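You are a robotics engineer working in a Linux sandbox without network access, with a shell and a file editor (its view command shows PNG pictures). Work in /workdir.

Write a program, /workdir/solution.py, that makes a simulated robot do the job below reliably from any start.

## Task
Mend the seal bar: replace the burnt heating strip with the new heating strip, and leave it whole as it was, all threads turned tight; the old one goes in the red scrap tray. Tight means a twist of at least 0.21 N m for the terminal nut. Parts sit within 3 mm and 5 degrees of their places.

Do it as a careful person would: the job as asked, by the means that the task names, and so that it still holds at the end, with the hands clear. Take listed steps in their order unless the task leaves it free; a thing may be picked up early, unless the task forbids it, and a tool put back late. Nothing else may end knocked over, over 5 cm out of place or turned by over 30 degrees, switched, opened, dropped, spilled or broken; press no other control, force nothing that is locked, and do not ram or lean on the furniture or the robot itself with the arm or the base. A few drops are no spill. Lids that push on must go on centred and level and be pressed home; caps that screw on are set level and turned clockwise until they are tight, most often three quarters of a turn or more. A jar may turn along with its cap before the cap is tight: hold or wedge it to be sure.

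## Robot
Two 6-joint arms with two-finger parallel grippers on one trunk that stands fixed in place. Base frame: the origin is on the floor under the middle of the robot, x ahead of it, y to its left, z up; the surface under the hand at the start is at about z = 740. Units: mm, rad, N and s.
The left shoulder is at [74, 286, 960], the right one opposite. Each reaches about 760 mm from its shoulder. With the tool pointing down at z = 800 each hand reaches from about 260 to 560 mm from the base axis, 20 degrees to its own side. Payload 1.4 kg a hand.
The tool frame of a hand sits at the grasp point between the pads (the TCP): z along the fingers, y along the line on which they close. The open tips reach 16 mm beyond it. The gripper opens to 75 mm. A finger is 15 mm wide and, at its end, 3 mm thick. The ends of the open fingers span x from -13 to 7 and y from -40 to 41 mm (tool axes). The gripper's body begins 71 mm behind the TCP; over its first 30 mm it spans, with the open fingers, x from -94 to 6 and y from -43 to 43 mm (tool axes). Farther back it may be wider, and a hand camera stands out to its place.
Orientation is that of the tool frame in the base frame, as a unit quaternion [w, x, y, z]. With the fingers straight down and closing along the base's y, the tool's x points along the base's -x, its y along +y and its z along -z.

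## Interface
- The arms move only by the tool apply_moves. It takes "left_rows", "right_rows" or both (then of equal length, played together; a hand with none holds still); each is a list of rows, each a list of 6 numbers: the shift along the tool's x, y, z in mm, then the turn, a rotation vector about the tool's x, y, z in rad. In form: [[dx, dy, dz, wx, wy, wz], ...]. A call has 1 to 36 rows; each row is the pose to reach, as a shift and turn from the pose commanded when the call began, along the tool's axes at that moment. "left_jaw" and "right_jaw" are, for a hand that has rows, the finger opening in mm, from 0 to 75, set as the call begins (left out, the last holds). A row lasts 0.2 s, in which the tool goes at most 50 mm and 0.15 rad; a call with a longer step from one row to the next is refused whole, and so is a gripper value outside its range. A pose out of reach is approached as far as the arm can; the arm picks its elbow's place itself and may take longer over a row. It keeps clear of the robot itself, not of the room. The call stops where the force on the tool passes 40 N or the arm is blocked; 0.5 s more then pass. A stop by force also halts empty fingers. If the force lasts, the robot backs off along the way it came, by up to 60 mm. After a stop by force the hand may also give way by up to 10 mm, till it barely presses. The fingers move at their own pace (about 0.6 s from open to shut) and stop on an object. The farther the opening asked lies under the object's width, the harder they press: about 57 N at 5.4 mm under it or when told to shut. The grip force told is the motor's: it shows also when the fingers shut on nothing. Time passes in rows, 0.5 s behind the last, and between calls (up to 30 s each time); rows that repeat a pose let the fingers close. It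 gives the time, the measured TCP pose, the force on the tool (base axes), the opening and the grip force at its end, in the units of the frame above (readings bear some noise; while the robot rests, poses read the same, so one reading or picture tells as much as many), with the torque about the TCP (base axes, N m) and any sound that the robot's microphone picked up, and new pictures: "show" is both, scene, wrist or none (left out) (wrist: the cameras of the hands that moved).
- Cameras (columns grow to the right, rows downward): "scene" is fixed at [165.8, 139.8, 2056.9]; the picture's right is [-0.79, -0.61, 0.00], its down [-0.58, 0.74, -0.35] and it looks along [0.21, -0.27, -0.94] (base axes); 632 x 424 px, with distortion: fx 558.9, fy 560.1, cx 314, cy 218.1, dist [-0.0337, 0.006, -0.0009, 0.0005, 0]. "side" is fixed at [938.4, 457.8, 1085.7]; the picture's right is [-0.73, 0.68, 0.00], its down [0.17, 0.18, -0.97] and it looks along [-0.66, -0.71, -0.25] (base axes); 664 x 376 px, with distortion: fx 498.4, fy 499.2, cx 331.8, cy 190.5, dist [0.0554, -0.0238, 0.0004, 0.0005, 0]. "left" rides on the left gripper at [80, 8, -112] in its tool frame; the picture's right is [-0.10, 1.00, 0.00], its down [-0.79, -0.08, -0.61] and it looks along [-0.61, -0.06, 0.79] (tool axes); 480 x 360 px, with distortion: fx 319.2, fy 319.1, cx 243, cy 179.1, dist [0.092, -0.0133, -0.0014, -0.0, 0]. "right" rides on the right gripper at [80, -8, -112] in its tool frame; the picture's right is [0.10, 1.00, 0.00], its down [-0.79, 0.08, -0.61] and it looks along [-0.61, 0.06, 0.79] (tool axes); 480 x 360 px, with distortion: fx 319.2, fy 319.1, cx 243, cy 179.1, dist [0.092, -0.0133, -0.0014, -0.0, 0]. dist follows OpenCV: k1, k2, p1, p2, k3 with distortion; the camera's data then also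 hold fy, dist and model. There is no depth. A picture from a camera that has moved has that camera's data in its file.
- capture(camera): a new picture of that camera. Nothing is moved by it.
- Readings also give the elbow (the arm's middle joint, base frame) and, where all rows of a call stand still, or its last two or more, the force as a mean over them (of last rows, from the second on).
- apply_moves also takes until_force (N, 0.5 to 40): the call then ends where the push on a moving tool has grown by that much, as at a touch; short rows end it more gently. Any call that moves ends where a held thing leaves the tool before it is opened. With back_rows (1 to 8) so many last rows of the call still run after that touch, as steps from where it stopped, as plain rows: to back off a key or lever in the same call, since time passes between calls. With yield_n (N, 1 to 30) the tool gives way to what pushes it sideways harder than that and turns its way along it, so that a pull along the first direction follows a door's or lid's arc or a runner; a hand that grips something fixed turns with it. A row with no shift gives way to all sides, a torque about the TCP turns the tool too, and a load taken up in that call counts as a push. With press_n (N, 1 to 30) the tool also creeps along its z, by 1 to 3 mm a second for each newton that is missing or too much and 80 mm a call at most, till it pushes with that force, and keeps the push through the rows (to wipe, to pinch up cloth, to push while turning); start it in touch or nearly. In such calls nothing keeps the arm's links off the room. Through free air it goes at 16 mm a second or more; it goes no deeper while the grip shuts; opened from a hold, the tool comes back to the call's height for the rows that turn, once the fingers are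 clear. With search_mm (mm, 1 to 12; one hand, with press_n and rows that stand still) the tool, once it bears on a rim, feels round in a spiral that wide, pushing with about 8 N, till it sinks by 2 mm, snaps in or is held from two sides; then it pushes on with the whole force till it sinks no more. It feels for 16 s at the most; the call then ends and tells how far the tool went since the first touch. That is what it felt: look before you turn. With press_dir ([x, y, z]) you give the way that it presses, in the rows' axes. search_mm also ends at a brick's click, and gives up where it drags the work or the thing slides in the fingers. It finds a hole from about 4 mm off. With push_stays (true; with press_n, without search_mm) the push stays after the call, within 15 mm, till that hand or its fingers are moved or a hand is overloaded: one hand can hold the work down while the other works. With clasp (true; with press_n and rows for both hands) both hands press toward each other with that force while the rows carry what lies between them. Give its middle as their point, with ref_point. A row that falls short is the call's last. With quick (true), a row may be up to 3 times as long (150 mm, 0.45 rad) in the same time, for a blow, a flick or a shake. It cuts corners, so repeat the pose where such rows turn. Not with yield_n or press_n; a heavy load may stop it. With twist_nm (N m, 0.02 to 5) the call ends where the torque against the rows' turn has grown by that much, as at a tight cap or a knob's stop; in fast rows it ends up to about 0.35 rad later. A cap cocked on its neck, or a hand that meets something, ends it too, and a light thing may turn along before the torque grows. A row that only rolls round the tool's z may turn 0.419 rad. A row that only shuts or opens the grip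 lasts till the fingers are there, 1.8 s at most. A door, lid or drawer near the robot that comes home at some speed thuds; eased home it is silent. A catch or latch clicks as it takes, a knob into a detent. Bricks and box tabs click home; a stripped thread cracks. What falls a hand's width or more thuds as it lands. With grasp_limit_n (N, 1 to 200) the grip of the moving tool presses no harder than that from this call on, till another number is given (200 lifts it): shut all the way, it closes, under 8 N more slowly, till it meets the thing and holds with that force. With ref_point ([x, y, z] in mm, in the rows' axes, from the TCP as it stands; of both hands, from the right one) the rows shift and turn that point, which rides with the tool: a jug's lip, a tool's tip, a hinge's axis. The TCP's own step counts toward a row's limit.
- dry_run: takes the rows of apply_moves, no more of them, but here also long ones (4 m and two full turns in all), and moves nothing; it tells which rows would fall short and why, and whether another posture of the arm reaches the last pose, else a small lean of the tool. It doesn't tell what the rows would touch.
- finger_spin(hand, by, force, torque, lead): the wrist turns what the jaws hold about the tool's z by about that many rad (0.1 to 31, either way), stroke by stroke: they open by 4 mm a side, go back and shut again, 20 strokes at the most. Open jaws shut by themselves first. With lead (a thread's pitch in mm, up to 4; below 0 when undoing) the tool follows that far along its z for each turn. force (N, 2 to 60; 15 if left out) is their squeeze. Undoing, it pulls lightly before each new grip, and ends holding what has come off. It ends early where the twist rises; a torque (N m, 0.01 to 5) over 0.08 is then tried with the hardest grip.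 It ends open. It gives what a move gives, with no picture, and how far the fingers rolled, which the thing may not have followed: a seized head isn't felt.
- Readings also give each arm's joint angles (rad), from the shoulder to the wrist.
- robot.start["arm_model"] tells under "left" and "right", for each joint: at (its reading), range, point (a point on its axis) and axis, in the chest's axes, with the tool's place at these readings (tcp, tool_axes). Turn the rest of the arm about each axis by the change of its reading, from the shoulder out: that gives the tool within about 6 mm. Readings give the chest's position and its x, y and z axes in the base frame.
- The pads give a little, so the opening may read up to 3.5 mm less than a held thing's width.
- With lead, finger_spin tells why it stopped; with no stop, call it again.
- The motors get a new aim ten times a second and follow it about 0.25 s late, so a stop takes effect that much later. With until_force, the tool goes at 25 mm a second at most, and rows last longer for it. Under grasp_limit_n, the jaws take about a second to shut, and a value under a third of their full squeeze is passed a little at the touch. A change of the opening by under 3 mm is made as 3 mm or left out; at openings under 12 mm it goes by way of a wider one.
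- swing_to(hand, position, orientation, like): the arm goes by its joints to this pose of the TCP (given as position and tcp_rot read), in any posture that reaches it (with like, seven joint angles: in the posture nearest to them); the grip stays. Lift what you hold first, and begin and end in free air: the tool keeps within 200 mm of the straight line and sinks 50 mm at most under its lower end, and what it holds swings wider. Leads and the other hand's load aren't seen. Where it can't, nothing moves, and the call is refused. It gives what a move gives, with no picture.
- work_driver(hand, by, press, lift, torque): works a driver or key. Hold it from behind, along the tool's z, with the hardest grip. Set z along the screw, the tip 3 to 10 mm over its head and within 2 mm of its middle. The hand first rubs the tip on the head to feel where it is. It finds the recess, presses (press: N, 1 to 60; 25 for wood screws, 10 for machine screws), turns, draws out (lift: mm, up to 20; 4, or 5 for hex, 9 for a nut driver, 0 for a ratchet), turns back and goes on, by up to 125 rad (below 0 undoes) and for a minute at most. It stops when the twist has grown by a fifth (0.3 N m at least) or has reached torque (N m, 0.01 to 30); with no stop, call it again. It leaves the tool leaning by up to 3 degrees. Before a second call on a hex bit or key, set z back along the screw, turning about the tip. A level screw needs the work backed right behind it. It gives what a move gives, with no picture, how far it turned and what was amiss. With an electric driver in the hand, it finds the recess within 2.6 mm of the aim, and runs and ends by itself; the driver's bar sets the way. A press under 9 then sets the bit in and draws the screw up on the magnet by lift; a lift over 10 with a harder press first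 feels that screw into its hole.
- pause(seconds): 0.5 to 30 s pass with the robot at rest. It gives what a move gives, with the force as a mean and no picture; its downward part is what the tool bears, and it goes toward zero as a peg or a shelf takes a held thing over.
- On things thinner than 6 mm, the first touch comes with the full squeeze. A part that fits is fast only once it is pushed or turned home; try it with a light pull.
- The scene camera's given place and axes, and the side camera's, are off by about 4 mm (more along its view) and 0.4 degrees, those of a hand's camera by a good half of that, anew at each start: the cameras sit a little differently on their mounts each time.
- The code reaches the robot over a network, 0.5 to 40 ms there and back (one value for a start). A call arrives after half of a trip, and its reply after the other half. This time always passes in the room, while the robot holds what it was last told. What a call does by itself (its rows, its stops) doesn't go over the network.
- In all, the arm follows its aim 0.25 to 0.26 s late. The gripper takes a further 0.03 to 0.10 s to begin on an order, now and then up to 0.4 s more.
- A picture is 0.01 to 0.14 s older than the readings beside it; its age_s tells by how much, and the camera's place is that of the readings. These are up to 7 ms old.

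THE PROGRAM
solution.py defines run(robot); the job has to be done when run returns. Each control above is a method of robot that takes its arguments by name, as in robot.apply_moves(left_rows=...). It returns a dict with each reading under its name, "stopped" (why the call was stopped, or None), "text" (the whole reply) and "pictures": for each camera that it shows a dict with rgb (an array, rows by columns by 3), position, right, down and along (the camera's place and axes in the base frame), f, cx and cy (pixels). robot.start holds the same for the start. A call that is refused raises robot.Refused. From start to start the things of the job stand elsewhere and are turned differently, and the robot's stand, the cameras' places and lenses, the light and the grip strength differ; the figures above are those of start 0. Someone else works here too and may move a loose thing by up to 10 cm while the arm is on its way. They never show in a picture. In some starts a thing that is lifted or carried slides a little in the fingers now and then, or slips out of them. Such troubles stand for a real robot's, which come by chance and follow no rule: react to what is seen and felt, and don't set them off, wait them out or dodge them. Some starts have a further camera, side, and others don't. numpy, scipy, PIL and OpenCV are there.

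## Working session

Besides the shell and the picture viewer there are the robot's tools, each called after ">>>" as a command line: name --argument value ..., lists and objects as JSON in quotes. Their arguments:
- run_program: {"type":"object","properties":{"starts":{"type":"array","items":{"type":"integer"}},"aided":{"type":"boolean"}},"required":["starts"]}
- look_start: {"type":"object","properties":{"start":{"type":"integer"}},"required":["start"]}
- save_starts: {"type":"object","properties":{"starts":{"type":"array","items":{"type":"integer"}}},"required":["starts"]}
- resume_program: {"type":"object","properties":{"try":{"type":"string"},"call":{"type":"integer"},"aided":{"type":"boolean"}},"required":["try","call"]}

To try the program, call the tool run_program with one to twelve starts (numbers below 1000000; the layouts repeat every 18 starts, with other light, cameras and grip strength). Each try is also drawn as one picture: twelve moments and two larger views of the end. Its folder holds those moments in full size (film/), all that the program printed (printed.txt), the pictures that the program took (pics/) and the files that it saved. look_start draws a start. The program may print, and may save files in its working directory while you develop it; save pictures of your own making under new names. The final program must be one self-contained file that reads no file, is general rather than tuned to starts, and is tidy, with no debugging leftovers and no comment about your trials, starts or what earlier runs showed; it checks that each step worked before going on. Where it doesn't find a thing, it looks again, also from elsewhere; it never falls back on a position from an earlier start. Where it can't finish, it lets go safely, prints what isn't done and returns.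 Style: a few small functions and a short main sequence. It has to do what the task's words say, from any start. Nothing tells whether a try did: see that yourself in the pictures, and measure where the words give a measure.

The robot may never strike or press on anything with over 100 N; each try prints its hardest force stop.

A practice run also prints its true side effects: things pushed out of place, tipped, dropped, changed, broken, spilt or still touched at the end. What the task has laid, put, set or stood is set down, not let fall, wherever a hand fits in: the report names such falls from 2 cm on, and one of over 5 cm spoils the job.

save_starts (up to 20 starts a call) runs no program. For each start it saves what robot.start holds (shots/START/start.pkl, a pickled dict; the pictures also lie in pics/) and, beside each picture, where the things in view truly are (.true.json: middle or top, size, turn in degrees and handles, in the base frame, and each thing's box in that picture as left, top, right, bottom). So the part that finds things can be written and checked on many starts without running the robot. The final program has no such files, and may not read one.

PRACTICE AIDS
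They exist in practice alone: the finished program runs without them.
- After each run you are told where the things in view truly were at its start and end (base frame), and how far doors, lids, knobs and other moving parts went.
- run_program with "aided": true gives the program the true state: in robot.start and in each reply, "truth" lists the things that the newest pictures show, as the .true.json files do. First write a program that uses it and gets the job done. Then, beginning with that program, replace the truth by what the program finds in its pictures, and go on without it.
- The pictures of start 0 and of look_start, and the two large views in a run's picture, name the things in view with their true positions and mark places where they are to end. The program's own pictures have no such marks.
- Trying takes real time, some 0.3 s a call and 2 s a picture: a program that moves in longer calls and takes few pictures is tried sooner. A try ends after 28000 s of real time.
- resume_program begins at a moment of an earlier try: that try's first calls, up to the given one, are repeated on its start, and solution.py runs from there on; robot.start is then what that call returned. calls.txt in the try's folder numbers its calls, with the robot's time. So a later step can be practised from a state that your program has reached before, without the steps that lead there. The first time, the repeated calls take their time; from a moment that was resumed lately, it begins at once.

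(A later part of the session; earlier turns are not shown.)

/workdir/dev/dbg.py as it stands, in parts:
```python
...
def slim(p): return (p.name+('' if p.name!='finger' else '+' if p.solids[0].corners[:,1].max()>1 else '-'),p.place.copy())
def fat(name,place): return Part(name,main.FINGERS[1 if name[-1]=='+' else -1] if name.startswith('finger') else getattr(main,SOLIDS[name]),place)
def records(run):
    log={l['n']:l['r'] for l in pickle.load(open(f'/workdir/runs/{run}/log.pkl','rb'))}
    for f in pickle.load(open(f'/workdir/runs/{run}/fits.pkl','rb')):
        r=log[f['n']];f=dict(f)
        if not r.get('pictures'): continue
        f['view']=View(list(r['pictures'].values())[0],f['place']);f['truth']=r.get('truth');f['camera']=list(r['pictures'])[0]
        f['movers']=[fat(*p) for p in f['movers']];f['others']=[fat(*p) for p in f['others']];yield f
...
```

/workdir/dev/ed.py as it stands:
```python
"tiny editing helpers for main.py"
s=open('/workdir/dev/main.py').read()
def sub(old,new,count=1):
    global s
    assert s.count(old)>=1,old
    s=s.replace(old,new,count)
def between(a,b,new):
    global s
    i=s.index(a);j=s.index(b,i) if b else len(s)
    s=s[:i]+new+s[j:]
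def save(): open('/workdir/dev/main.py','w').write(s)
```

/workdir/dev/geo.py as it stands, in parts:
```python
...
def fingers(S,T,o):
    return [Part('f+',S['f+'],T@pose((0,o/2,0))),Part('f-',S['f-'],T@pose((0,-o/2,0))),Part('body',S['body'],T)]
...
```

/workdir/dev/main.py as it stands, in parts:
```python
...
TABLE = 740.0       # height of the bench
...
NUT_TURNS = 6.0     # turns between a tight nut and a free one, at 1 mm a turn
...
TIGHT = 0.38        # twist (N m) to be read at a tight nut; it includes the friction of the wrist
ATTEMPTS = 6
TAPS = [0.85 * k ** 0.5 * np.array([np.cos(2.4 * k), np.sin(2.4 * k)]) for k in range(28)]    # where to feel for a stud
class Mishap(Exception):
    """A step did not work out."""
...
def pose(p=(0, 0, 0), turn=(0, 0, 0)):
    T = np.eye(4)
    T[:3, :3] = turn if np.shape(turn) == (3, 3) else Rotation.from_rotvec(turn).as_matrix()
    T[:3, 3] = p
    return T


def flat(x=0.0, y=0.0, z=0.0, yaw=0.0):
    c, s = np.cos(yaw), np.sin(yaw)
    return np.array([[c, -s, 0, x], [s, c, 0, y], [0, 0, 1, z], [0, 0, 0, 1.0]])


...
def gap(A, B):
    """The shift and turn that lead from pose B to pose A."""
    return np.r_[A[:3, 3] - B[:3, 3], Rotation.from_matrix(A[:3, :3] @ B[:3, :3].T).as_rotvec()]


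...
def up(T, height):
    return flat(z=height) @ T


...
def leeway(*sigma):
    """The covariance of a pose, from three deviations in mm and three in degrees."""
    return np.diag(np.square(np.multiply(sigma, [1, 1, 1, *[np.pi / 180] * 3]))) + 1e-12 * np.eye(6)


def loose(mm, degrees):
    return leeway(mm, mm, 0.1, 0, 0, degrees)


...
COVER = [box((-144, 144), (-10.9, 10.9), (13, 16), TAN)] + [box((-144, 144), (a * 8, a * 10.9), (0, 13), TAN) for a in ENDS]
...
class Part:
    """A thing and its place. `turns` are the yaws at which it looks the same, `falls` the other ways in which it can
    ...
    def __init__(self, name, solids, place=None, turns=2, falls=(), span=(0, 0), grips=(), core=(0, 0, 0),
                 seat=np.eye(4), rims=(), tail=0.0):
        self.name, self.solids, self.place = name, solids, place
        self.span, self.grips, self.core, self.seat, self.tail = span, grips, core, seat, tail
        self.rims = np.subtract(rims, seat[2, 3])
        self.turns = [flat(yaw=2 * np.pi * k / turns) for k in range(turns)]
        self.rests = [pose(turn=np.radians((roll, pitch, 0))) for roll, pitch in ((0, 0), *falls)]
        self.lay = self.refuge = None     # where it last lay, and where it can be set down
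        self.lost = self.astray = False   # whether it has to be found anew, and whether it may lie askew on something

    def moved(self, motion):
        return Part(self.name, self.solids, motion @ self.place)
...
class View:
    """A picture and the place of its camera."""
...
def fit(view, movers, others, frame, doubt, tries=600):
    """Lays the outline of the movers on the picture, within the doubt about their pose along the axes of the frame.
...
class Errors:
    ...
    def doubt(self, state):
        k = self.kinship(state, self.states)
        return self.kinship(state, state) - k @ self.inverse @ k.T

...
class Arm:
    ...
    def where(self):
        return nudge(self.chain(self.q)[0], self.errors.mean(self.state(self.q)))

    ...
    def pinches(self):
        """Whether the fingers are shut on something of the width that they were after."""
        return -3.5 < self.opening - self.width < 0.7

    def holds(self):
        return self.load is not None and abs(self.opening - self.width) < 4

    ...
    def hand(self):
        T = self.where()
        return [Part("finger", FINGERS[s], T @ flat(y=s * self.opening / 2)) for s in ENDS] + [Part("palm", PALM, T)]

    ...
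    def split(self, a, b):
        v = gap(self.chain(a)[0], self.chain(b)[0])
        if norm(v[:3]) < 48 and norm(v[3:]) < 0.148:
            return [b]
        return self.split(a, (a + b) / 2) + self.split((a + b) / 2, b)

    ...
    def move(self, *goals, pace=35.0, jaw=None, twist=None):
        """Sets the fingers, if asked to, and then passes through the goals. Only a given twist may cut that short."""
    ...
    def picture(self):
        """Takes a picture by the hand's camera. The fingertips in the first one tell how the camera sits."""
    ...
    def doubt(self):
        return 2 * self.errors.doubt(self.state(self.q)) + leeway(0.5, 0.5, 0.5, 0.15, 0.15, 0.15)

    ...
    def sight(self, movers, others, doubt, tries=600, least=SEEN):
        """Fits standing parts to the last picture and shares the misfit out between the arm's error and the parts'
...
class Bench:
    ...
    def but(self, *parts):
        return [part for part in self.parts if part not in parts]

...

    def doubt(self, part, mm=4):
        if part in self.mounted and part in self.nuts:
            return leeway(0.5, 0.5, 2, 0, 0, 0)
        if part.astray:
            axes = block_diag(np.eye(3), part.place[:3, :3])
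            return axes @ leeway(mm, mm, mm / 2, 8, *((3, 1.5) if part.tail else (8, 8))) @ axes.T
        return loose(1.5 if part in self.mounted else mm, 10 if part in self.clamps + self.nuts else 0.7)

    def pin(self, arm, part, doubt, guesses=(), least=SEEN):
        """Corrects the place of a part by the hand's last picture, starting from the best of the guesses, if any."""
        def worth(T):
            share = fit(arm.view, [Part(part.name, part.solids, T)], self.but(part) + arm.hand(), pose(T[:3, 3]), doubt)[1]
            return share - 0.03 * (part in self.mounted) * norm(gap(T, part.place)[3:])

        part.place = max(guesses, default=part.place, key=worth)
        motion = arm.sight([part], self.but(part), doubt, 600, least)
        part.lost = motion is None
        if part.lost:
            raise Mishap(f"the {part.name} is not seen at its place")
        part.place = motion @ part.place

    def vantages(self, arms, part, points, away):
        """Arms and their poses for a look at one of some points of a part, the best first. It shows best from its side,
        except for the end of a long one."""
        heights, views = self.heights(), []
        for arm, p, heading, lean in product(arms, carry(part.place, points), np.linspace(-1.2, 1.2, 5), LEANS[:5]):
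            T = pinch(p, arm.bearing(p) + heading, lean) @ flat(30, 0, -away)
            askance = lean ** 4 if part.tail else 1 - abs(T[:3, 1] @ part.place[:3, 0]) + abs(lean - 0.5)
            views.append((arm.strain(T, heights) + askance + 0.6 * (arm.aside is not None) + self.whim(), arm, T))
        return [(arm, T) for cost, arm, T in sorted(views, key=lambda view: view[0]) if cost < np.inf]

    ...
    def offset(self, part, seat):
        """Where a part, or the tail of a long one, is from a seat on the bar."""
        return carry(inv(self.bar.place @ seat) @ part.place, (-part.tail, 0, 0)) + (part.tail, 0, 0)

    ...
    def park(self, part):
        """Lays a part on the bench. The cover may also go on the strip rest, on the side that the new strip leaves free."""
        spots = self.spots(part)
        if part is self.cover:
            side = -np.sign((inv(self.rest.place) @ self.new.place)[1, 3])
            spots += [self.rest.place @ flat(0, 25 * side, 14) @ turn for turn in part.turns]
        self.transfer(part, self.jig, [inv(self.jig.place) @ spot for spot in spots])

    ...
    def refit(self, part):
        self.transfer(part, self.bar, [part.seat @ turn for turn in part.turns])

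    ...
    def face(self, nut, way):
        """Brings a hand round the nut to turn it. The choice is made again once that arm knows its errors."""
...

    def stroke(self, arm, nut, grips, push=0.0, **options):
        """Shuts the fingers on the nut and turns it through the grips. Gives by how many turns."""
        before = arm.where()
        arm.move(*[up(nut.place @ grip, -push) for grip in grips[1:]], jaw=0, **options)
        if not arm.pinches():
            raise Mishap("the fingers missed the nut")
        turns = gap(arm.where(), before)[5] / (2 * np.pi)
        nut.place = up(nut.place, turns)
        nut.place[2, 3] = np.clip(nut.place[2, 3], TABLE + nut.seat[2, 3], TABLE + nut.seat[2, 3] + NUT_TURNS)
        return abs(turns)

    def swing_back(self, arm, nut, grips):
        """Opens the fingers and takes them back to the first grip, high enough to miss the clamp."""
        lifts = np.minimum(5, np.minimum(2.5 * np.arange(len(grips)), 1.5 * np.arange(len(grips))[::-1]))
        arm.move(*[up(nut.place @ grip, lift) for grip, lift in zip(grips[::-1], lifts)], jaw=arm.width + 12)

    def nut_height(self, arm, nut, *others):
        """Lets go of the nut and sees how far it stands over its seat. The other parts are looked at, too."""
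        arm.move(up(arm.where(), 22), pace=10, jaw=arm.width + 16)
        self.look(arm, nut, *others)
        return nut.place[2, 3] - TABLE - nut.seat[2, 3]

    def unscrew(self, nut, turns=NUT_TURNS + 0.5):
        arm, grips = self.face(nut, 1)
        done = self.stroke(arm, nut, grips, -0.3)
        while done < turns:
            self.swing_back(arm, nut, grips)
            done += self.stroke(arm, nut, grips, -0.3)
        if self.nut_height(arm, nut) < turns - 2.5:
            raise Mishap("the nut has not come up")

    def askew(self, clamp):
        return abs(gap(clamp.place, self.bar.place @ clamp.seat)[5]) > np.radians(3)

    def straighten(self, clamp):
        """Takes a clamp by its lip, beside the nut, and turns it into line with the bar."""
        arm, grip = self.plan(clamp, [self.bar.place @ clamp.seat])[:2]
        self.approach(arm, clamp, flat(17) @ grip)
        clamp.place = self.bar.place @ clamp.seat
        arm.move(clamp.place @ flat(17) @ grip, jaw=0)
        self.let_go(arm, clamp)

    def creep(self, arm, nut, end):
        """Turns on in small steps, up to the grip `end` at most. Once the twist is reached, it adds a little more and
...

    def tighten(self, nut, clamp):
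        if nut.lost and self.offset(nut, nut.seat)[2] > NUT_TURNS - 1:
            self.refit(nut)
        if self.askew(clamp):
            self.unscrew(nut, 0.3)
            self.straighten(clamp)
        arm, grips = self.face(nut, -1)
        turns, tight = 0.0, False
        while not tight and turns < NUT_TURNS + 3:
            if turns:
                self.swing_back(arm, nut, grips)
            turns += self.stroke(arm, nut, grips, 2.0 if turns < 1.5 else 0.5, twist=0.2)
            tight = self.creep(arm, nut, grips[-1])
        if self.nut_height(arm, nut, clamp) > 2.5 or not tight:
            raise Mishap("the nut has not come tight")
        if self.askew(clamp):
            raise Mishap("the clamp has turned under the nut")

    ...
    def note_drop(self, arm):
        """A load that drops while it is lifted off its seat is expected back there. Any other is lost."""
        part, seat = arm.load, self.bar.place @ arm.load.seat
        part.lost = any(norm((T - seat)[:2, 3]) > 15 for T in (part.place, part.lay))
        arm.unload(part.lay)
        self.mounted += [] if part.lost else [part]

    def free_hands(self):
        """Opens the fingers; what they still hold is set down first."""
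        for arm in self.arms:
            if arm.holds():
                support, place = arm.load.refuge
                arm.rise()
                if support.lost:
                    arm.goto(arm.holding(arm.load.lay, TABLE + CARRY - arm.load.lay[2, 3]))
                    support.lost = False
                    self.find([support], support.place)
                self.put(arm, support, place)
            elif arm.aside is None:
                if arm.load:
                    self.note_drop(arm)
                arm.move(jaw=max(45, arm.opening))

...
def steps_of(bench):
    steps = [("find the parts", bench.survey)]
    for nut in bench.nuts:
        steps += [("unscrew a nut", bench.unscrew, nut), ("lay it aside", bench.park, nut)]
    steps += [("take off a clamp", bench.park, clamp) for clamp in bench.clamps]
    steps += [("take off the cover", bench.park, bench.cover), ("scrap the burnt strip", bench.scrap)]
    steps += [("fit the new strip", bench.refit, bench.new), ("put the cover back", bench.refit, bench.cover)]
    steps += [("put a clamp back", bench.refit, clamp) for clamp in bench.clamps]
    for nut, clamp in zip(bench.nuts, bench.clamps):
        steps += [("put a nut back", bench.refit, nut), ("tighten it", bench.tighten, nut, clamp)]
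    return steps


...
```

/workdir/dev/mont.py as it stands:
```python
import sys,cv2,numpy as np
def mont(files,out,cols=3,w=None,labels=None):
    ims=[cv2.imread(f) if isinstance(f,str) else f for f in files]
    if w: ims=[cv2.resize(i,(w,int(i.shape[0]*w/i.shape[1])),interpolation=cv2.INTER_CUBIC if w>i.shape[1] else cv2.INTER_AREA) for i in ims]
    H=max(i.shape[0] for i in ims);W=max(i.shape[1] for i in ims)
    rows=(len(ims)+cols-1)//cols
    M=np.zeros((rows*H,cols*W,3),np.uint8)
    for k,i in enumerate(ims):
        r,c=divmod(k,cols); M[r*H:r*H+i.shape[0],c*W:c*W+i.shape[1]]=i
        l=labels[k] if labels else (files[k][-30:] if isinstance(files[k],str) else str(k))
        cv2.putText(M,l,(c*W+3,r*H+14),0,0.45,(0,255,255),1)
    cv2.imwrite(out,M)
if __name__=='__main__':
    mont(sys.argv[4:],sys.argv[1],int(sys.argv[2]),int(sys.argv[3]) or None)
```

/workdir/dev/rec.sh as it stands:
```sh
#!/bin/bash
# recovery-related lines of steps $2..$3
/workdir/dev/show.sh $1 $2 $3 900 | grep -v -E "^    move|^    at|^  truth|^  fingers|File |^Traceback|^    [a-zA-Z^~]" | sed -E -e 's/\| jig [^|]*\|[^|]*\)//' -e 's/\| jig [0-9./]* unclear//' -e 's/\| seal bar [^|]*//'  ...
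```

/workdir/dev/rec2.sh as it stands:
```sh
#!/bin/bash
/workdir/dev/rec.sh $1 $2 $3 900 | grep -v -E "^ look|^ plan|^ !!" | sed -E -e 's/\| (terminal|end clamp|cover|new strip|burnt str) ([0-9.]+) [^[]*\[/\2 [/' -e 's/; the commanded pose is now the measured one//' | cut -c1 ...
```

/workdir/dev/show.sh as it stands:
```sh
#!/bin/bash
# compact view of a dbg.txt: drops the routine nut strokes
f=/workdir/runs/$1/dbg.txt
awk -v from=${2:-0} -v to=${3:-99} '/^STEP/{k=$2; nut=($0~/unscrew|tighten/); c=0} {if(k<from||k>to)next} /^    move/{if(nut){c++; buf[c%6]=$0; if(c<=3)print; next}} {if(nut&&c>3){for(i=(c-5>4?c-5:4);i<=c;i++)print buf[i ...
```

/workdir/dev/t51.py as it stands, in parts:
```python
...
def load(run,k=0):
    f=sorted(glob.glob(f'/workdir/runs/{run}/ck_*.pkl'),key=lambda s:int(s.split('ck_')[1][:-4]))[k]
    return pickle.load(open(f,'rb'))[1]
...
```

```bash
cd /workdir; dev/show.sh 042_start0 10 12 260 | grep -v "^    move" | sed -E 's/ \| jig [0-9./]+ arm\([^)]*\)//; s/ \| seal bar [^|]*//' | head -70
```

```text
STEP 10 put the cover back n=415 t=0
  plan 0.4s right lean 0 grip [-121.2    0.    18.7] to [ 435.  -212.9  767. ] 45
  look 417 | cover 0.90 -1.2 -0.6 -0.0 -0.1°
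  look 419 | cover 0.86 0.1 -0.5 -0.0 -0.1°
  DROP cover at [ 555.8 -282.5  792.4] -> [('non-stick', [550.0, -268.0, 762.0], -134.0, 0)]
  MISHAP 426 dropped take<transfer
  changes 430 cover 0.87 [ 546. -277.] 46 | 0.80 [ 567. -253.] 46 | 0.79 [ 522. -298.] 46 | 0.72 [ 504. -322.] 48
  look 433 
  pin 433 13s  | cover 0.82 1.5 1.9 -2.8 0.7° pitch 0.5 [ 547.5 -275.1  751.2] yaw 46 z-axis [  2  -3 100] astray {(0.0, 0.0, 1.0): 0.82, (0.0, 1.0, 0.0): 0.55, (0.0, -1.0, 0.0): 0.55, (0.0, 0.0, -1.0): 0.57} [('non-stick', [550.0, -268.0, 762.0], -134.0, 0)]
  look 435 
  pin 435 16s  | cover 0.68 -8.3 -1.2 13.2 -0.8° pitch -4.1 [ 539.3 -276.6  767.2] yaw 45 z-axis [-16  25  95] astray {(0.0, 0.0, 1.0): 0.66, (0.0, 1.0, 0.0): 0.44, (0.0, -1.0, 0.0): 0.57, (0.0, 0.0, -1.0): 0.61} [('non-stick', [550.0, -268.0, 762.0], -134.0, 
  plan 0.5s right lean 0 grip [-121.2    0.    18.7] to [ 434.3 -212.9  767. ] 45
  look 437 | cover 0.81 3.0 -0.5 0.4 0.6° pitch -1.0
  look 439 | cover 0.81 2.9 2.1 -4.2 0.8° pitch 2.9
  look 443 | load 0.63/0.62(0.1 -0.1 0.3|-0.2 0.1 0.9)
  look 445 | load 0.61/0.67(0.2 0.3 -0.1|-0.1 -0.1 0.1) at [-145.6    1.3   94.2] far [142.3   7.6 102.5]
  look 447 | load 0.68(0.1 -0.3 0.4|-0.1 0.1 0.9) at [-145.1    1.6   53.1] far [142.8  -1.8  58.7]
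    at [ 3.5  3.4 14.3] [147.1   1.3  28.8]
    at [ 3.6 -1.   6.5] [147.   -3.1  24.1]
  held 452  | load 0.63/0.79(-1.5 0.0 5.5|-0.1 0.1 0.0)
    at [ 7.5 -1.9 -3.4] [151.4  -0.9   1.8]
  look 453 | cover 0.55 0.5 -0.5 0.0 0.3°
    at [ 0.  -1.4  0. ] [144.   0.   0.]
  look 456 | cover 0.82 0.4 1.3 0.0 0.2°
  look 459 
  far end 0.82 [ 0.3 -0.2 -1.1]
  truth [('new heati', [439.0, -206.0, 778.0], -135.0, 0), ('non-stick', [444.0, -202.0, 775.0], -134.0, 0), ('end clamp', [419.0, -422.0, 747.0], 156.0, 0), ('end clamp', [336.0, -513.0, 747.0], 135.0, 0), ('terminal ', [604.0, -304.0, 748.0], 18.0, 0), ('ter
STEP 11 put a clamp back n=459 t=0
  plan 0.2s right lean 30 grip [ 7.6 -0.  17.7] to [ 546.4 -101.1  780. ] -135
  look 461  | end clamp 0.87 -0.2 1.1 0.0 -1.7°
  look 463  | end clamp 0.77 1.1 -0.7 0.0 -0.3°
  DROP end clamp at [ 421.4 -432.3  784.9] -> [('end clamp', [424.0, -425.0, 747.0], 156.0, 0), ('end clamp', [336.0, -513.0, 747.0], 135.0, 0)]
  MISHAP 470 dropped take<transfer
  changes 474 end clamp 0.91 [ 423. -430.] 157 | 0.64 [ 393. -424.] -8 | 0.49 [ 192. -586.] -51 | 0.46 [ 411. -400.] -87
  look 477 
  pin 477 23s  | end clamp 0.84 2.7 -7.2 0.0 -30.4° [ 426.1 -433.9  740. ] yaw 156 z-axis [  0   0 100]  {(0.0, 0.0, 1.0): 0.85, (0.0, 1.0, 0.0): 0.36, (0.0, -1.0, 0.0): 0.35, (0.0, 0.0, -1.0): 0.71, (1.0, 0.0, 0.0): 0.25} [('end clamp', [424.0, -425.0, 747.0]
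  look 480 
  pin 480 23s  | end clamp 0.83 0.1 0.7 0.0 -0.4° [ 426.2 -433.2  740. ] yaw 156 z-axis [  0   0 100]  {(0.0, 0.0, 1.0): 0.84, (0.0, 1.0, 0.0): 0.34, (0.0, -1.0, 0.0): 0.34, (0.0, 0.0, -1.0): 0.75, (1.0, 0.0, 0.0): 0.26} [('end clamp', [424.0, -425.0, 747.0], 
  plan 0.3s right lean 30 grip [ 7.6 -0.  17.7] to [ 546.4 -101.7  780. ] -135
  look 483  | end clamp 0.91 -1.0 -1.8 0.0 -0.4°
  look 485  | end clamp 0.80 0.8 0.4 0.0 0.1°
  look 489  | load 0.88(0.0 0.1 0.2|0.0 0.2 0.0)
  look 491 | load 0.70(0.0 0.1 -0.0|-0.0 -0.1 -0.0) at [160.2   0.2  98.2]
  look 493 | load 0.86(0.0 0.1 0.2|0.0 0.1 -0.0) at [156.4   0.4  73.2]
    at [-2.  -6.1 24. ] 
    at [-0.1 -0.2 17.6] 
    at [-0.3 -0.5  7.2] 
  held 498  | load 0.64/0.63(0.3 0.1 0.1|0.0 -0.1 -0.0)
    at [-1.9  0.   2.5] 
  look 501 | end clamp 0.78 1.9 1.2 0.0 19.5°
  truth [('new heati', [439.0, -206.0, 778.0], -135.0, 0), ('non-stick', [444.0, -202.0, 775.0], -134.0, 0), ('end clamp', [546.0, -99.0, 790.0], -135.0, 0), ('end clamp', [336.0, -513.0, 747.0], 135.0, 0), ('terminal ', [604.0, -304.0, 748.0], 18.0, 0), ('ter
STEP 12 put a clamp back n=501 t=0
  MISHAP 501 neither arm can move the end clamp plan<transfer<refit<persist
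  MISHAP 502 neither arm can move the end clamp plan<transfer<refit<persist
  MISHAP 504 neither arm can move the end clamp plan<transfer<refit<persist
  MISHAP 505 neither arm can move the end clamp plan<transfer<refit<persist
  MISHAP 506 neither arm can move the end clamp plan<transfer<refit<persist
  MISHAP 507 neither arm can move the end clamp plan<transfer<refit<persist
  MISHAP 507 giving up after 6 attempts persist
Traceback (most recent call last):
  File "/workdir/dev/dbg.py", line 163, in go
    B.persist(step,*parts)
    ~~~~~~~~~^^^^^^^^^^^^^
  File "/workdir/dev/main.py", line 1297, in persist
    raise Mishap(f"giving up after {ATTEMPTS} attempts")
main.Mishap: giving up after 6 attempts
```

```bash
cd /workdir; cat > dev/t57.py <<'E'
import sys,glob
sys.path.insert(0,'/workdir/dev')
import dbg,main
from dbg import *
dbg.OUT=sys.stdout
keep=[]
for d in sorted(glob.glob('runs/037_*')+glob.glob('runs/042_*')):
    run=d[5:];ns=[int(l.split('n=')[1].split()[0]) for l in open(d+'/dbg.txt') if l.startswith(('STEP 10 ','STEP 11 '))]
    if len(ns)<2: continue
    for f in records(run):
        if ns[0]<f['n']<=ns[1] and f['movers'][0].name=='cover' and abs(f['args'][1][0,0]-2.25)<1e-3 and abs(f['args'][1][1,1]-2.25)>-1 and False: pass
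        if ns[0]<f['n']<ns[1] and f['movers'][0].name=='cover' and abs(f['movers'][0].place[2,3]-767)<0.3 and f['movers'][0].place[2,2]>0.999999:
            keep.append((run,f['n'],f['view'].pic,f['view'].place,slim(f['movers'][0]),[slim(p) for p in f['others']],f['args'],f['result']))
pickle.dump(keep,open('/tmp/cov.pkl','wb'));print(len(keep))
E
python3 dev/t57.py
cat > dev/t58.py <<'E'
import sys,glob
sys.path.insert(0,'/workdir/dev')
import dbg,main
from dbg import *
for run,n,pic,place,m,others,args,res in pickle.load(open('/tmp/cov.pkl','rb')):
    v=View(pic,place);c=fat(*m);others=[fat(*p) for p in others];P0=res[0]@c.place;line=''
    for mm in (0,4,8):
        o=[]
        for x in (-6,-3,0,3,6):
            P=P0@flat(x);a=P[:3,0];D=args[1].copy();D[:3,:3]+=mm**2*np.outer(a,a)
            mo,sh,_=fit(v,[Part('cover',COVER,P)],others,pose(P[:3,3]),D,600);o.append((inv(P0)@mo@P)[0,3])
        line+=' |'+' '.join('%.0f'%x if abs(x)>.7 else '.' for x in o)
    print(run[:3],run[9:],n,'%.2f'%res[1],line)
E
time python3 dev/t58.py
```

```text
59
037 51 249 0.69  |-5 . . . 5 |. . . . . |. . . . .
037 51 251 0.67  |-5 . . . 6 |. . . . . |. . . . .
037 51 253 0.65  |-5 . . . 6 |-1 . . . . |. . . . .
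037 51 256 0.87  |-5 . . . 6 |-5 . . . . |-5 . . . .
037 62 253 0.58  |-6 -1 . 2 6 |. . . 1 1 |. . . . .
037 62 255 0.62  |-6 -1 . 1 6 |. . . . . |. . . . .
037 62 258 0.83  |-5 -3 1 1 5 |-3 1 1 1 1 |1 1 1 1 1
037 66 259 0.57  |-4 . . 1 5 |. . . 1 1 |. . . 1 1
037 66 261 0.61  |-5 -2 . 1 4 |-2 . . . 4 |-2 . . . .
037 66 264 0.81  |-6 -2 . . 5 |-3 . . . . |-1 . . . .
037 67 249 0.59  |-7 . . . 5 |. . . . . |. . . . .
037 67 251 0.56  |-6 . . . 5 |-6 . . . . |-6 . . . .
037 67 254 0.90  |-6 -1 . . 6 |-6 . . . . |-6 . . . .
037 68 253 0.62  |-6 . . . 6 |. . . . . |. . . . .
037 68 255 0.59  |-6 . . . 7 |-6 . . . . |-6 . . . .
037 68 258 0.77  |-6 . . . 6 |-6 . . . . |-6 . . . .
037 70 243 0.67  |-6 . . . 5 |. . . . . |. . . . .
037 70 245 0.66  |-6 . . . 5 |. . . . . |. . . . .
037 70 247 0.65  |-6 . . . 5 |. . . . . |. . . . .
037 70 249 0.67  |-6 . . . 7 |. . . . . |. . . . .
037 70 253 0.78  |-5 . . . 6 |-5 . . . . |. . . . .
037 72 245 0.69  |-6 . . . 5 |. . . . . |. . . . .
037 72 247 0.69  |-6 . . . 6 |. . . . . |. . . . .
037 72 249 0.70  |-7 . . . 6 |-7 . . . . |-7 . . . .
037 72 252 0.74  |-6 -1 . . 5 |-5 . . . . |-5 . . . .
037 75 245 0.68  |-6 . . . 6 |. . . . . |. . . . .
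037 75 247 0.66  |-7 . . . 6 |. . . . . |. . . . .
037 75 249 0.67  |-6 . . . 6 |. . . . . |. . . . .
037 75 251 0.66  |-6 -1 . . 6 |-4 . . . . |. . . . .
037 75 255 0.79  |-5 . . . 6 |-4 . . . . |-4 . . . .
037 77 257 0.65  |-5 -2 . 2 4 |-2 -1 1 1 2 |-1 1 1 1 1
037 77 259 0.69  |-6 -3 . 1 5 |-3 . . 1 1 |. . . . 1
037 77 261 0.71  |-4 -3 . 3 6 |-3 -3 -1 1 1 |-1 -3 -1 . 1
037 77 263 0.65  |-6 -2 . 2 6 |-2 -2 . . 3 |. -2 . . 3
037 77 267 0.84  |-6 -1 1 1 5 |-1 1 1 1 1 |1 1 1 1 1
037 78 269 0.67  |-5 . . . 6 |. . . . . |. . . . .
037 78 271 0.65  |-7 -1 . . 5 |-7 . . . . |-7 . . . .
037 78 274 0.83  |-5 -1 . . 6 |-5 . . . . |. . . . .
037 82 301 0.73  |-6 . . 2 4 |-6 . . . 1 |-8 . . . .
037 82 304 0.75  |-7 . . 1 6 |. . . . 1 |. . . . .
042 0 453 0.55  |-6 -3 . 7 7 |-7 7 7 7 7 |-7 7 7 7 7
042 0 456 0.82  |-6 -1 2 6 6 |-5 6 6 6 6 |6 6 6 6 6
042 1 419 0.66  |-5 -1 . 2 5 |-5 . . . 2 |-5 . . . .
042 1 422 0.77  |-6 . . 1 4 |. . . . . |. . . . .
042 10 334 0.68  |-4 -2 . 2 6 |. . . . 8 |. . . . 9
042 10 337 0.81  |-5 -1 . 2 6 |-1 -1 -1 . 1 |-1 -1 -1 -1 .
042 12 385 0.66  |-5 -2 . 1 4 |-5 . . . 2 |-5 . . . .
042 12 388 0.89  |-5 -2 . . 3 |-2 . . . . |-2 . . . .
042 13 368 0.48  |-7 -1 . 2 7 |. . 1 1 1 |. 1 1 1 1
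042 13 370 0.65  |-7 -1 . 1 6 |. . . . 1 |. . . . .
042 13 372 0.57  |-7 -1 . 1 7 |. . . . 8 |. . . . .
042 13 374 0.68  |-6 -1 . 1 6 |-1 . . . . |. . . . .
042 13 377 0.80  |-5 . . 1 5 |. . . . . |. . . . .
042 2 338 0.81  |-6 -3 . 1 5 |-6 . . . 4 |-6 . . . .
042 2 340 0.76  |-6 -3 . 1 4 |-6 -3 . . 4 |-6 . . . .
042 2 342 0.76  |-6 -3 . 1 4 |-6 -3 . . 4 |-6 . . . .
042 2 345 0.87  |-4 -2 . . 4 |-4 . . . . |. . . . .
042 5 371 0.74  |-6 -2 . 2 5 |-6 . . 2 2 |-6 . . 2 2
042 5 374 0.82  |-6 -2 . 1 5 |-6 . 1 1 1 |-6 . 1 1 1
real	2m23.717s
user	3m38.309s
sys	0m0.847s
```

```bash
cd /workdir; dev/show.sh 042_start3 10 10 330 | grep -v "^    move" | sed -E 's/ \| jig [0-9./]+ arm\([^)]*\)//; s/ \| seal bar [^|]*//; s/\{.*\}//' | awk '/^    at/{c++; if(c>4)next} !/^    at/{c=0} {print}' | cut -c1-200 | head -60
```

```text
STEP 10 put the cover back n=294 t=0
  plan 0.4s right lean 0 grip [-121.2    0.    18.7] to [ 362.6 -204.9  767. ] 45
  look 296 | cover 0.85 0.1 -0.3 0.0 0.2°
  look 298 | cover 0.80 -0.1 0.2 0.0 -0.1°
  DROP cover at [ 446.8 -309.   792.7] -> []
  MISHAP 305 dropped take<transfer
  changes 309 cover 0.75 [ 486. -352.] 44 | 0.69 [ 462. -373.] 44 | 0.69 [ 510. -328.] 44 | 0.63 [ 534. -307.] 44
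  look 312 
  pin 312 9s  | cover 0.77 1.0 -5.1 0.0 -0.3° [ 487.  -357.1  756. ] yaw 43 z-axis [   0    0 -100]   []
  look 314 
  pin 314 2s  | cover 0.80 -0.4 -0.1 0.0 -0.1° [ 486.7 -357.2  756. ] yaw 43 z-axis [   0    0 -100]   []
  MISHAP 314 the cover lies the wrong way up retrieve<transfer<refit<persist
  changes 317 cover 0.78 [ 486. -352.] 44 | 0.71 [ 462. -373.] 44 | 0.71 [ 510. -328.] 44 | 0.64 [ 438. -397.] 44
  fingers 0.82 (-0.4 0.1 1.1|0.0 0.0 -0.0)
  look 320 
  look 322 
  pin 322 8s  | cover 0.88 10.1 -7.4 0.0 0.0° [ 496.1 -359.4  740. ] yaw 44 z-axis [  0   0 100]   []
  look 324 
  pin 324 4s  | cover 0.81 2.6 -1.8 0.0 -0.7° [ 498.7 -361.2  740. ] yaw 43 z-axis [  0   0 100]   []
  plan 0.1s right lean 0 grip [-121.2    0.    18.7] to [ 362.8 -205.3  767. ] 45
  look 326 | cover 0.87 -5.9 5.2 0.0 0.1°
  look 328  | cover 0.76 1.5 -2.5 0.0 -0.3°
  look 332 | load 0.35/0.47(0.5 -0.1 0.1|-0.0 -0.1 -0.5)
  look 334 | load 0.37/0.57(3.5 0.0 -7.0|-0.1 -0.2 -0.3) at [-148.     1.7  100.3] far [139.8  -0.8 108.4]
  look 336 | load 0.49/0.51(0.1 0.0 -0.1|-0.0 -0.1 -0.1) at [-145.9    0.8   54.4] far [142.1   2.7  59.3]
    at [-1.8  6.7 12.2] [142.1   5.5  21. ]
    at [-2.  -0.6 12.8] [141.9  -3.   22.4]
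    at [-1.2  0.8 13.1] [142.6  -0.9  22.2]
    at [-1.7 -1.5 12.9] [142.2  -3.2  22.1]
  MISHAP 365 the cover does not go on sink<descend<thread<transfer<refit<persist
  look 369  | load 0.50/0.61(1.0 -0.2 0.4|0.0 0.1 0.9)
  look 374  | cover 0.79 5.2 2.2 0.0 0.6°
  plan 0.2s right lean 0 grip [-121.2    0.    18.7] to [ 362.9 -205.2  767. ] 45
  look 377 | cover 0.92 -0.9 0.4 -0.0 0.1°
  look 379  | cover 0.74 0.8 0.1 0.0 0.1°
  look 383 | load 0.35/0.51(2.2 0.2 -7.2|-0.0 -0.1 0.0)
  look 385 | load 0.58/0.59(-0.0 0.0 -0.0|0.0 -0.1 0.1) at [-145.    -1.5   94.7] far [142.9  -1.5 102.8]
  look 387 | load 0.58/0.56(0.2 0.0 -0.1|0.0 -0.0 0.1) at [-146.2    0.9   54.6] far [141.8   1.2  59. ]
    at [-0.7  6.1 11.7] [143.1   4.8  22.1]
    at [-0.8 -1.2 13.3] [143.   -2.4  23.6]
    at [-3.   1.  12.7] [140.9  -1.5  22.1]
    at [-0.6 -2.2 12.9] [143.2  -4.   22.9]
  MISHAP 416 the cover does not go on sink<descend<thread<transfer<refit<persist
  look 420  | load 0.55/0.56(0.1 -0.0 -0.1|-0.0 0.1 0.3)
  look 425  | cover 0.76 7.8 -1.3 0.0 0.9°
  plan 0.1s right lean 0 grip [-121.2    0.    18.7] to [ 362.6 -205.4  767. ] 45
  look 428 | cover 0.85 -0.8 0.3 0.0 0.1°
  look 430  | cover 0.76 0.9 -0.3 0.0 -0.1°
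  look 434 | load 0.39/0.38(-0.1 -0.0 -0.0|0.0 -0.1 -0.4)
  look 436 | load 0.37/0.53(3.3 0.0 -7.9|-0.1 -0.1 -0.1) at [-147.1   -0.2   99.7] far [140.8  -1.2 108.7]
  look 438 | load 0.48/0.49(0.1 0.1 -0.1|-0.0 -0.1 -0.1) at [-146.2    1.7   54.1] far [141.7   2.5  61.6]
    at [-1.5  7.1 11.9] [142.3   6.   23. ]
    at [-0.4 -0.8 13.1] [143.4  -2.4  23.9]
    at [-1.7  0.7 13.2] [142.1  -1.8  22.9]
    at [-0.1 -1.5 13. ] [143.7  -2.3  24.7]
  MISHAP 467 the cover does not go on sink<descend<thread<transfer<refit<persist
  look 471  | load 0.56/0.55(0.1 0.1 -0.0|0.0 0.0 0.3)
  look 476  | jig 0.67/0.00/0.00 unclear | cover 0.80 6.0 2.1 0.0 0.6°
  plan 0.3s right lean 0 grip [-121.2    0.    18.7] to [ 362.6 -205.4  767. ] 45
  look 479 | cover 0.85 -0.7 0.3 0.0 0.0°
```

```bash
cd /workdir; dev/rec2.sh 042_start1 12 12 330 | sed -E 's/\(0.0, 0.0, 1.0\)/U/; s/\(0.0, 1.0, 0.0\)/L/; s/\(0.0, -1.0, 0.0\)/R/; s/\(0.0, 0.0, -1.0\)/D/; s/\(1.0, 0.0, 0.0\)/E/' | cut -c1-250 | head -24
```

```text
STEP 12 put a clamp back n=481 t=0
 DROP end clamp at [ 361.4 -372.3 786.5] -> [([545,42,787],-134,0),([376,-335,753],-15,90)]
 MISHAP 493 dropped take
 changes 497 end clamp 0.91 [ 372. -337.] -8 | 0.61 [ 402. -340.] 171 | 0.42 [ 387. -310.] -101 | 0.42 [ 354. -313.] -51
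 pin 500 18s 0.72 [ 367.7 -334.7 753. ] yaw -6 [-10 -99 0] {(0,0,1): 0.46,(0,1,0): 0.65,(0,-1,0): 0.64,(0,0,-1): 0.47,(1,0,0): 0.36} [([545,42,787],-134,0),([376,-335,753],-15,90)]
 pin 503 27s 0.83 [ 366.6 -350.9 753. ] yaw -15 [25 97 0] {(0,0,1): 0.42,(0,1,0): 0.62,(0,-1,0): 0.68,(0,0,-1): 0.45,(1,0,0): 0.38} [([545,42,787],-134,0),([376,-335,753],-15,90)]
 tumble right lean -30 -> 48 to [ 334.7 -335.5 742.7] yaw -135 [ 15 -15 98]
 MISHAP 506 the end clamp is not seen at its place pin<look<approach
 changes 509 end clamp 0.92 [ 372. -337.] -8 | 0.62 [ 402. -340.] 171 | 0.43 [ 387. -310.] -101 | 0.42 [ 354. -313.] -51
 pin 514 21s 0.38 [ 369.9 -337.4 753. ] yaw -30 [51 86 0] {(0,0,1): 0.49,(0,1,0): 0.51,(0,-1,0): 0.56,(0,0,-1): 0.52,(1,0,0): 0.42} [([545,42,787],-134,0),([376,-335,753],-15,90)]
 pin 517 23s 0.73 [ 370.9 -343. 753. ] yaw -14 [24 97 0] {(0,0,1): 0.33,(0,1,0): 0.51,(0,-1,0): 0.64,(0,0,-1): 0.24,(1,0,0): 0.36} [([545,42,787],-134,0),([376,-335,753],-15,90)]
 tumble right lean -30 -> 48 to [ 334.7 -335.5 742.7] yaw -135 [ 15 -15 98]
 MISHAP 521 the end clamp is not seen at its place pin<look<approach
 changes 525 end clamp 0.87 [ 384. -424.] -15 | 0.59 [ 414. -430.] 171 | 0.45 [ 402. -400.] -108 | 0.41 [321. 2.] 56
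 pin 528 24s 0.77 [ 383.5 -436.5 753. ] yaw -25 [43 90 0] {(0,0,1): 0.38,(0,1,0): 0.62,(0,-1,0): 0.73,(0,0,-1): 0.36,(1,0,0): 0.38} [([545,42,787],-134,0),([388,-422,753],-25,90)]
 pin 531 22s 0.71 [ 383.1 -427.4 753. ] yaw -25 [43 90 0] {(0,0,1): 0.47,(0,1,0): 0.51,(0,-1,0): 0.68,(0,0,-1): 0.47,(1,0,0): 0.41} [([545,42,787],-134,0),([388,-422,753],-25,90)]
 tumble right lean -30 -> 48 to [ 334.7 -335.5 742.7] yaw -135 [ 15 -15 98]
 MISHAP 533 the end clamp is not seen at its place pin<look<approach
 changes 536 end clamp 0.93 [ 384. -424.] -15 | 0.62 [ 414. -430.] 171 | 0.46 [ 402. -400.] -108 | 0.42 [ 393. -454.] 85
 pin 539 17s 0.70 [ 383.1 -435.1 753. ] yaw -25 [43 90 0] {(0,0,1): 0.35,(0,1,0): 0.53,(0,-1,0): 0.66,(0,0,-1): 0.35,(1,0,0): 0.35} [([545,42,787],-134,0),([388,-422,753],-25,90)]
 pin 541 15s 0.87 [ 380.2 -437.5 753. ] yaw -24 [41 91 0] {(0,0,1): 0.56,(0,1,0): 0.78,(0,-1,0): 0.85,(0,0,-1): 0.47,(1,0,0): 0.42} [([545,42,787],-134,0),([388,-422,753],-25,90)]
 tumble right lean -30 -> 48 to [ 334.7 -335.5 742.7] yaw -135 [ 15 -15 98]
 MISHAP 544 the end clamp is not seen at its place pin<look<approach
 changes 547 end clamp 0.93 [ 384. -424.] -15 | 0.62 [ 414. -430.] 171 | 0.46 [ 402. -400.] -116 | 0.43 [ 396. -454.] 92
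```

```bash
cd /workdir; grep -E "look (50[4-6]|519|52[01]|533|54[2-4]) " runs/042_start1/dbg.txt | cut -c1-200; python3 dev/mont.py view/m1.jpg 3 480 runs/042_start1/ov_{503,506,519,521,533,544}.jpg
```

```text
  look 506  | end clamp 0.33
  look 519  | end clamp 0.40 -3.2 -0.0 0.0 -1.0°
  look 521 
  look 533  | end clamp 0.30
  look 544  | end clamp 0.25
```

View /workdir/view/m1.jpg

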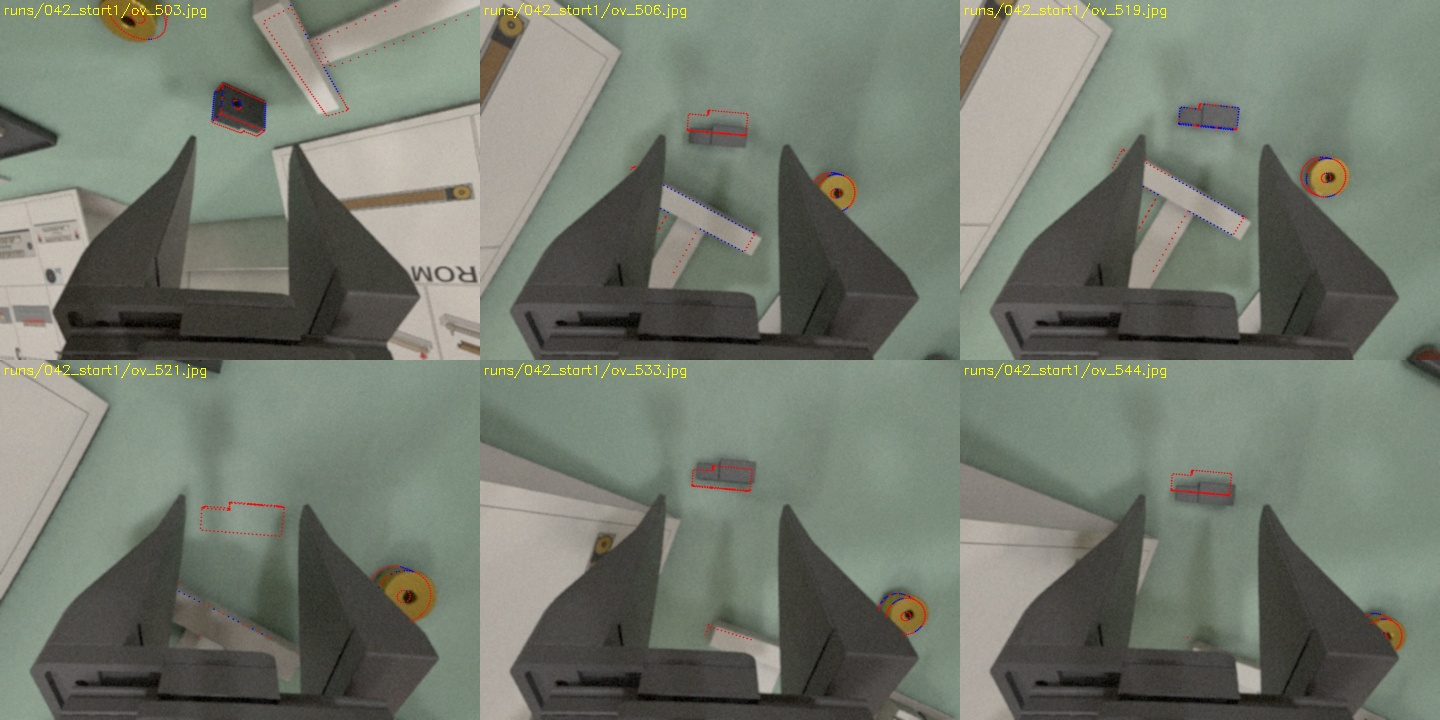

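```bash
cd /workdir/dev; cp main.py main_042.py; cat > e5.py <<'E'
from ed import *
# A: progress of unscrewing is kept
sub('''        self.lost = self.astray = False   # whether it has to be found anew, and whether it may lie askew on something
''','''        self.lost = self.astray = False   # whether it has to be found anew, and whether it may lie askew on something
        self.undone = 0.0                 # the turns by which it was unscrewed
''')
between('    def stroke(self','    def swing_back','''    def stroke(self, arm, nut, grips, **options):
        """Shuts the fingers on the nut and turns it through the grips. Near the end of its thread it is pressed down."""
        before, push = arm.where(), 2.0 if nut.undone > NUT_TURNS - 1.5 else 0.3
        try:
            arm.move(*[up(nut.place @ grip, -push) for grip in grips[1:]], jaw=0, **options)
        finally:
            turns = gap(arm.where(), before)[5] / (2 * np.pi)
            nut.undone, nut.place = nut.undone + turns, up(nut.place, turns)
            nut.place[2, 3] = np.clip(nut.place[2, 3], TABLE + nut.seat[2, 3], TABLE + nut.seat[2, 3] + NUT_TURNS)
        if not arm.pinches():
            nut.undone -= turns
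            raise Mishap("the fingers missed the nut")

''')
between('    def unscrew(self','    def askew','''    def unscrew(self, nut, turns):
        """Goes on till the nut is undone by so many turns in all."""
        arm, grips = self.face(nut, 1)
        self.stroke(arm, nut, grips)
        while nut.undone < turns:
            self.swing_back(arm, nut, grips)
            self.stroke(arm, nut, grips)
        height = self.nut_height(arm, nut)
        if height < turns - 2.5:
            nut.undone = height
            raise Mishap("the nut has not come up")

    def take_off(self, nut):
        """A nut that has gone missing in its last turn is off already."""
        if nut.undone < NUT_TURNS + (-1 if nut.lost else 0.2):
            self.unscrew(nut, NUT_TURNS + 0.5)
        self.park(nut)

''')
between('    def tighten(self','        if self.nut_height(arm, nut, clamp)','''    def tighten(self, nut, clamp):
        if nut.lost and self.offset(nut, nut.seat)[2] > NUT_TURNS - 1:
            self.refit(nut)
        if self.askew(clamp):
            self.unscrew(nut, 0.3)
            self.straighten(clamp)
        arm, grips = self.face(nut, -1)
        nut.undone = self.offset(nut, nut.seat)[2]
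        while True:
            self.stroke(arm, nut, grips, twist=0.2)
            tight = self.creep(arm, nut, grips[-1])
            if tight or nut.undone < -3:
                break
            self.swing_back(arm, nut, grips)
''')
save()
E
echo
```

```text
(no output)
```

```bash
cd /workdir/dev; cat > e5.py <<'E'
from ed import *
# A: progress of unscrewing is kept
sub('''        self.lost = self.astray = False   # whether it has to be found anew, and whether it may lie askew on something
''','''        self.lost = self.astray = False   # whether it has to be found anew, and whether it may lie askew on something
        self.undone = 0.0                 # the turns by which it is unscrewed
''')
between('    def stroke(self','    def swing_back','''    def stroke(self, arm, nut, grips, twist=None):
        """Shuts the fingers on the nut and turns it through the grips. Near the end of the thread it is pressed down."""
        before, push = arm.where(), 2.0 if nut.undone > NUT_TURNS - 1.5 else 0.2
        arm.move(*[up(nut.place @ grip, -push) for grip in grips[1:]], jaw=0, twist=twist)
        if not arm.pinches():
            raise Mishap("the fingers missed the nut")
        turns = gap(arm.where(), before)[5] / (2 * np.pi)
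        nut.undone, nut.place = nut.undone + turns, up(nut.place, turns)
        nut.place[2, 3] = np.clip(nut.place[2, 3], TABLE + nut.seat[2, 3], TABLE + nut.seat[2, 3] + NUT_TURNS)

''')
between('    def unscrew(self','    def askew','''    def unscrew(self, nut, turns):
        """Goes on till the nut is undone by so many turns in all."""
        arm, grips = self.face(nut, 1)
        self.stroke(arm, nut, grips)
        while nut.undone < turns:
            self.swing_back(arm, nut, grips)
            self.stroke(arm, nut, grips)
        height = self.nut_height(arm, nut)
        if height < turns - 2.5:
            nut.undone = height
            raise Mishap("the nut has not come up")

    def take_off(self, nut):
        """Unscrews a nut and lays it aside. One that has gone missing in its last turn is off already."""
        if nut.undone < NUT_TURNS + (-1 if nut.lost else 0.1):
            self.unscrew(nut, NUT_TURNS + 0.5)
        self.park(nut)

''')
between('        turns, tight = 0.0, False','        if self.askew(clamp):\n            raise','''        while True:
            self.stroke(arm, nut, grips, twist=0.2)
            tight = self.creep(arm, nut, grips[-1])
            if tight or nut.undone < -3:
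                break
            self.swing_back(arm, nut, grips)
        nut.undone, height = 0.0, self.nut_height(arm, nut, clamp)
        if height > 2.5 or not tight:
            nut.undone = height
            raise Mishap("the nut has not come tight")
''')
sub('''    for nut in bench.nuts:
        steps += [("unscrew a nut", bench.unscrew, nut), ("lay it aside", bench.park, nut)]
''','''    steps += [("take off a nut", bench.take_off, nut) for nut in bench.nuts]
''')
sub('ATTEMPTS = 6','ATTEMPTS = 8')
# a load that has not come away is let go where it is
between('    def free_hands','                support, place = arm.load.refuge','''    def free_hands(self):
        """Opens the fingers. What they still hold is set down first, unless it has not come away at all."""
        for arm in self.arms:
            if arm.holds() and norm(gap(arm.load.place, arm.load.lay)[:3]) < 6:
                arm.load.undone = min(arm.load.undone, NUT_TURNS - 1)
                self.note_drop(arm)
            if arm.holds():
''')
# B: the cover may be well off along the bar
between('    def doubt(self, part, mm=4)','    def vantages','''    def doubt(self, part, mm=4):
        """How far a part may be from where it is thought to be."""
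        if part in self.mounted and part in self.nuts:
            return leeway(0.5, 0.5, 2, 0, 0, 0)
        axes = block_diag(flat(yaw=heading_of(part.place))[:3, :3], part.place[:3, :3])
        if part in self.mounted and part is self.cover:
            return axes @ leeway(6, 1.5, 0.1, 0, 0, 0.7) @ axes.T
        if part.astray:
            return axes @ leeway(mm, mm, mm / 2, 8, *((3, 1.5) if part.tail else (8, 8))) @ axes.T
        return loose(1.5 if part in self.mounted else mm, 10 if part in self.clamps + self.nuts else 0.7)

    def likeliest(self, arm, part, doubt, guesses):
        """The place near one of the guesses at which a part fits the hand's last picture best, and how well it does."""
        def tried(T):
            motion, share, _ = fit(arm.view, [part.at(T)], self.but(part) + arm.hand(), pose(T[:3, 3]), doubt)
            return motion @ T, share - 0.03 * (part in self.mounted) * norm(gap(T, part.place)[3:])

        return max(map(tried, guesses), key=lambda found: found[1])

    def pin(self, arm, part, doubt, least):
        """Corrects the place of a part by the hand's last picture."""
        motion = arm.sight([part], self.but(part), doubt, 600, least)
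        part.lost = motion is None
        if part.lost:
            raise Mishap(f"the {part.name} is not seen at its place")
        part.place = motion @ part.place

''')
save()
E
echo
```

```text
(no output)
```

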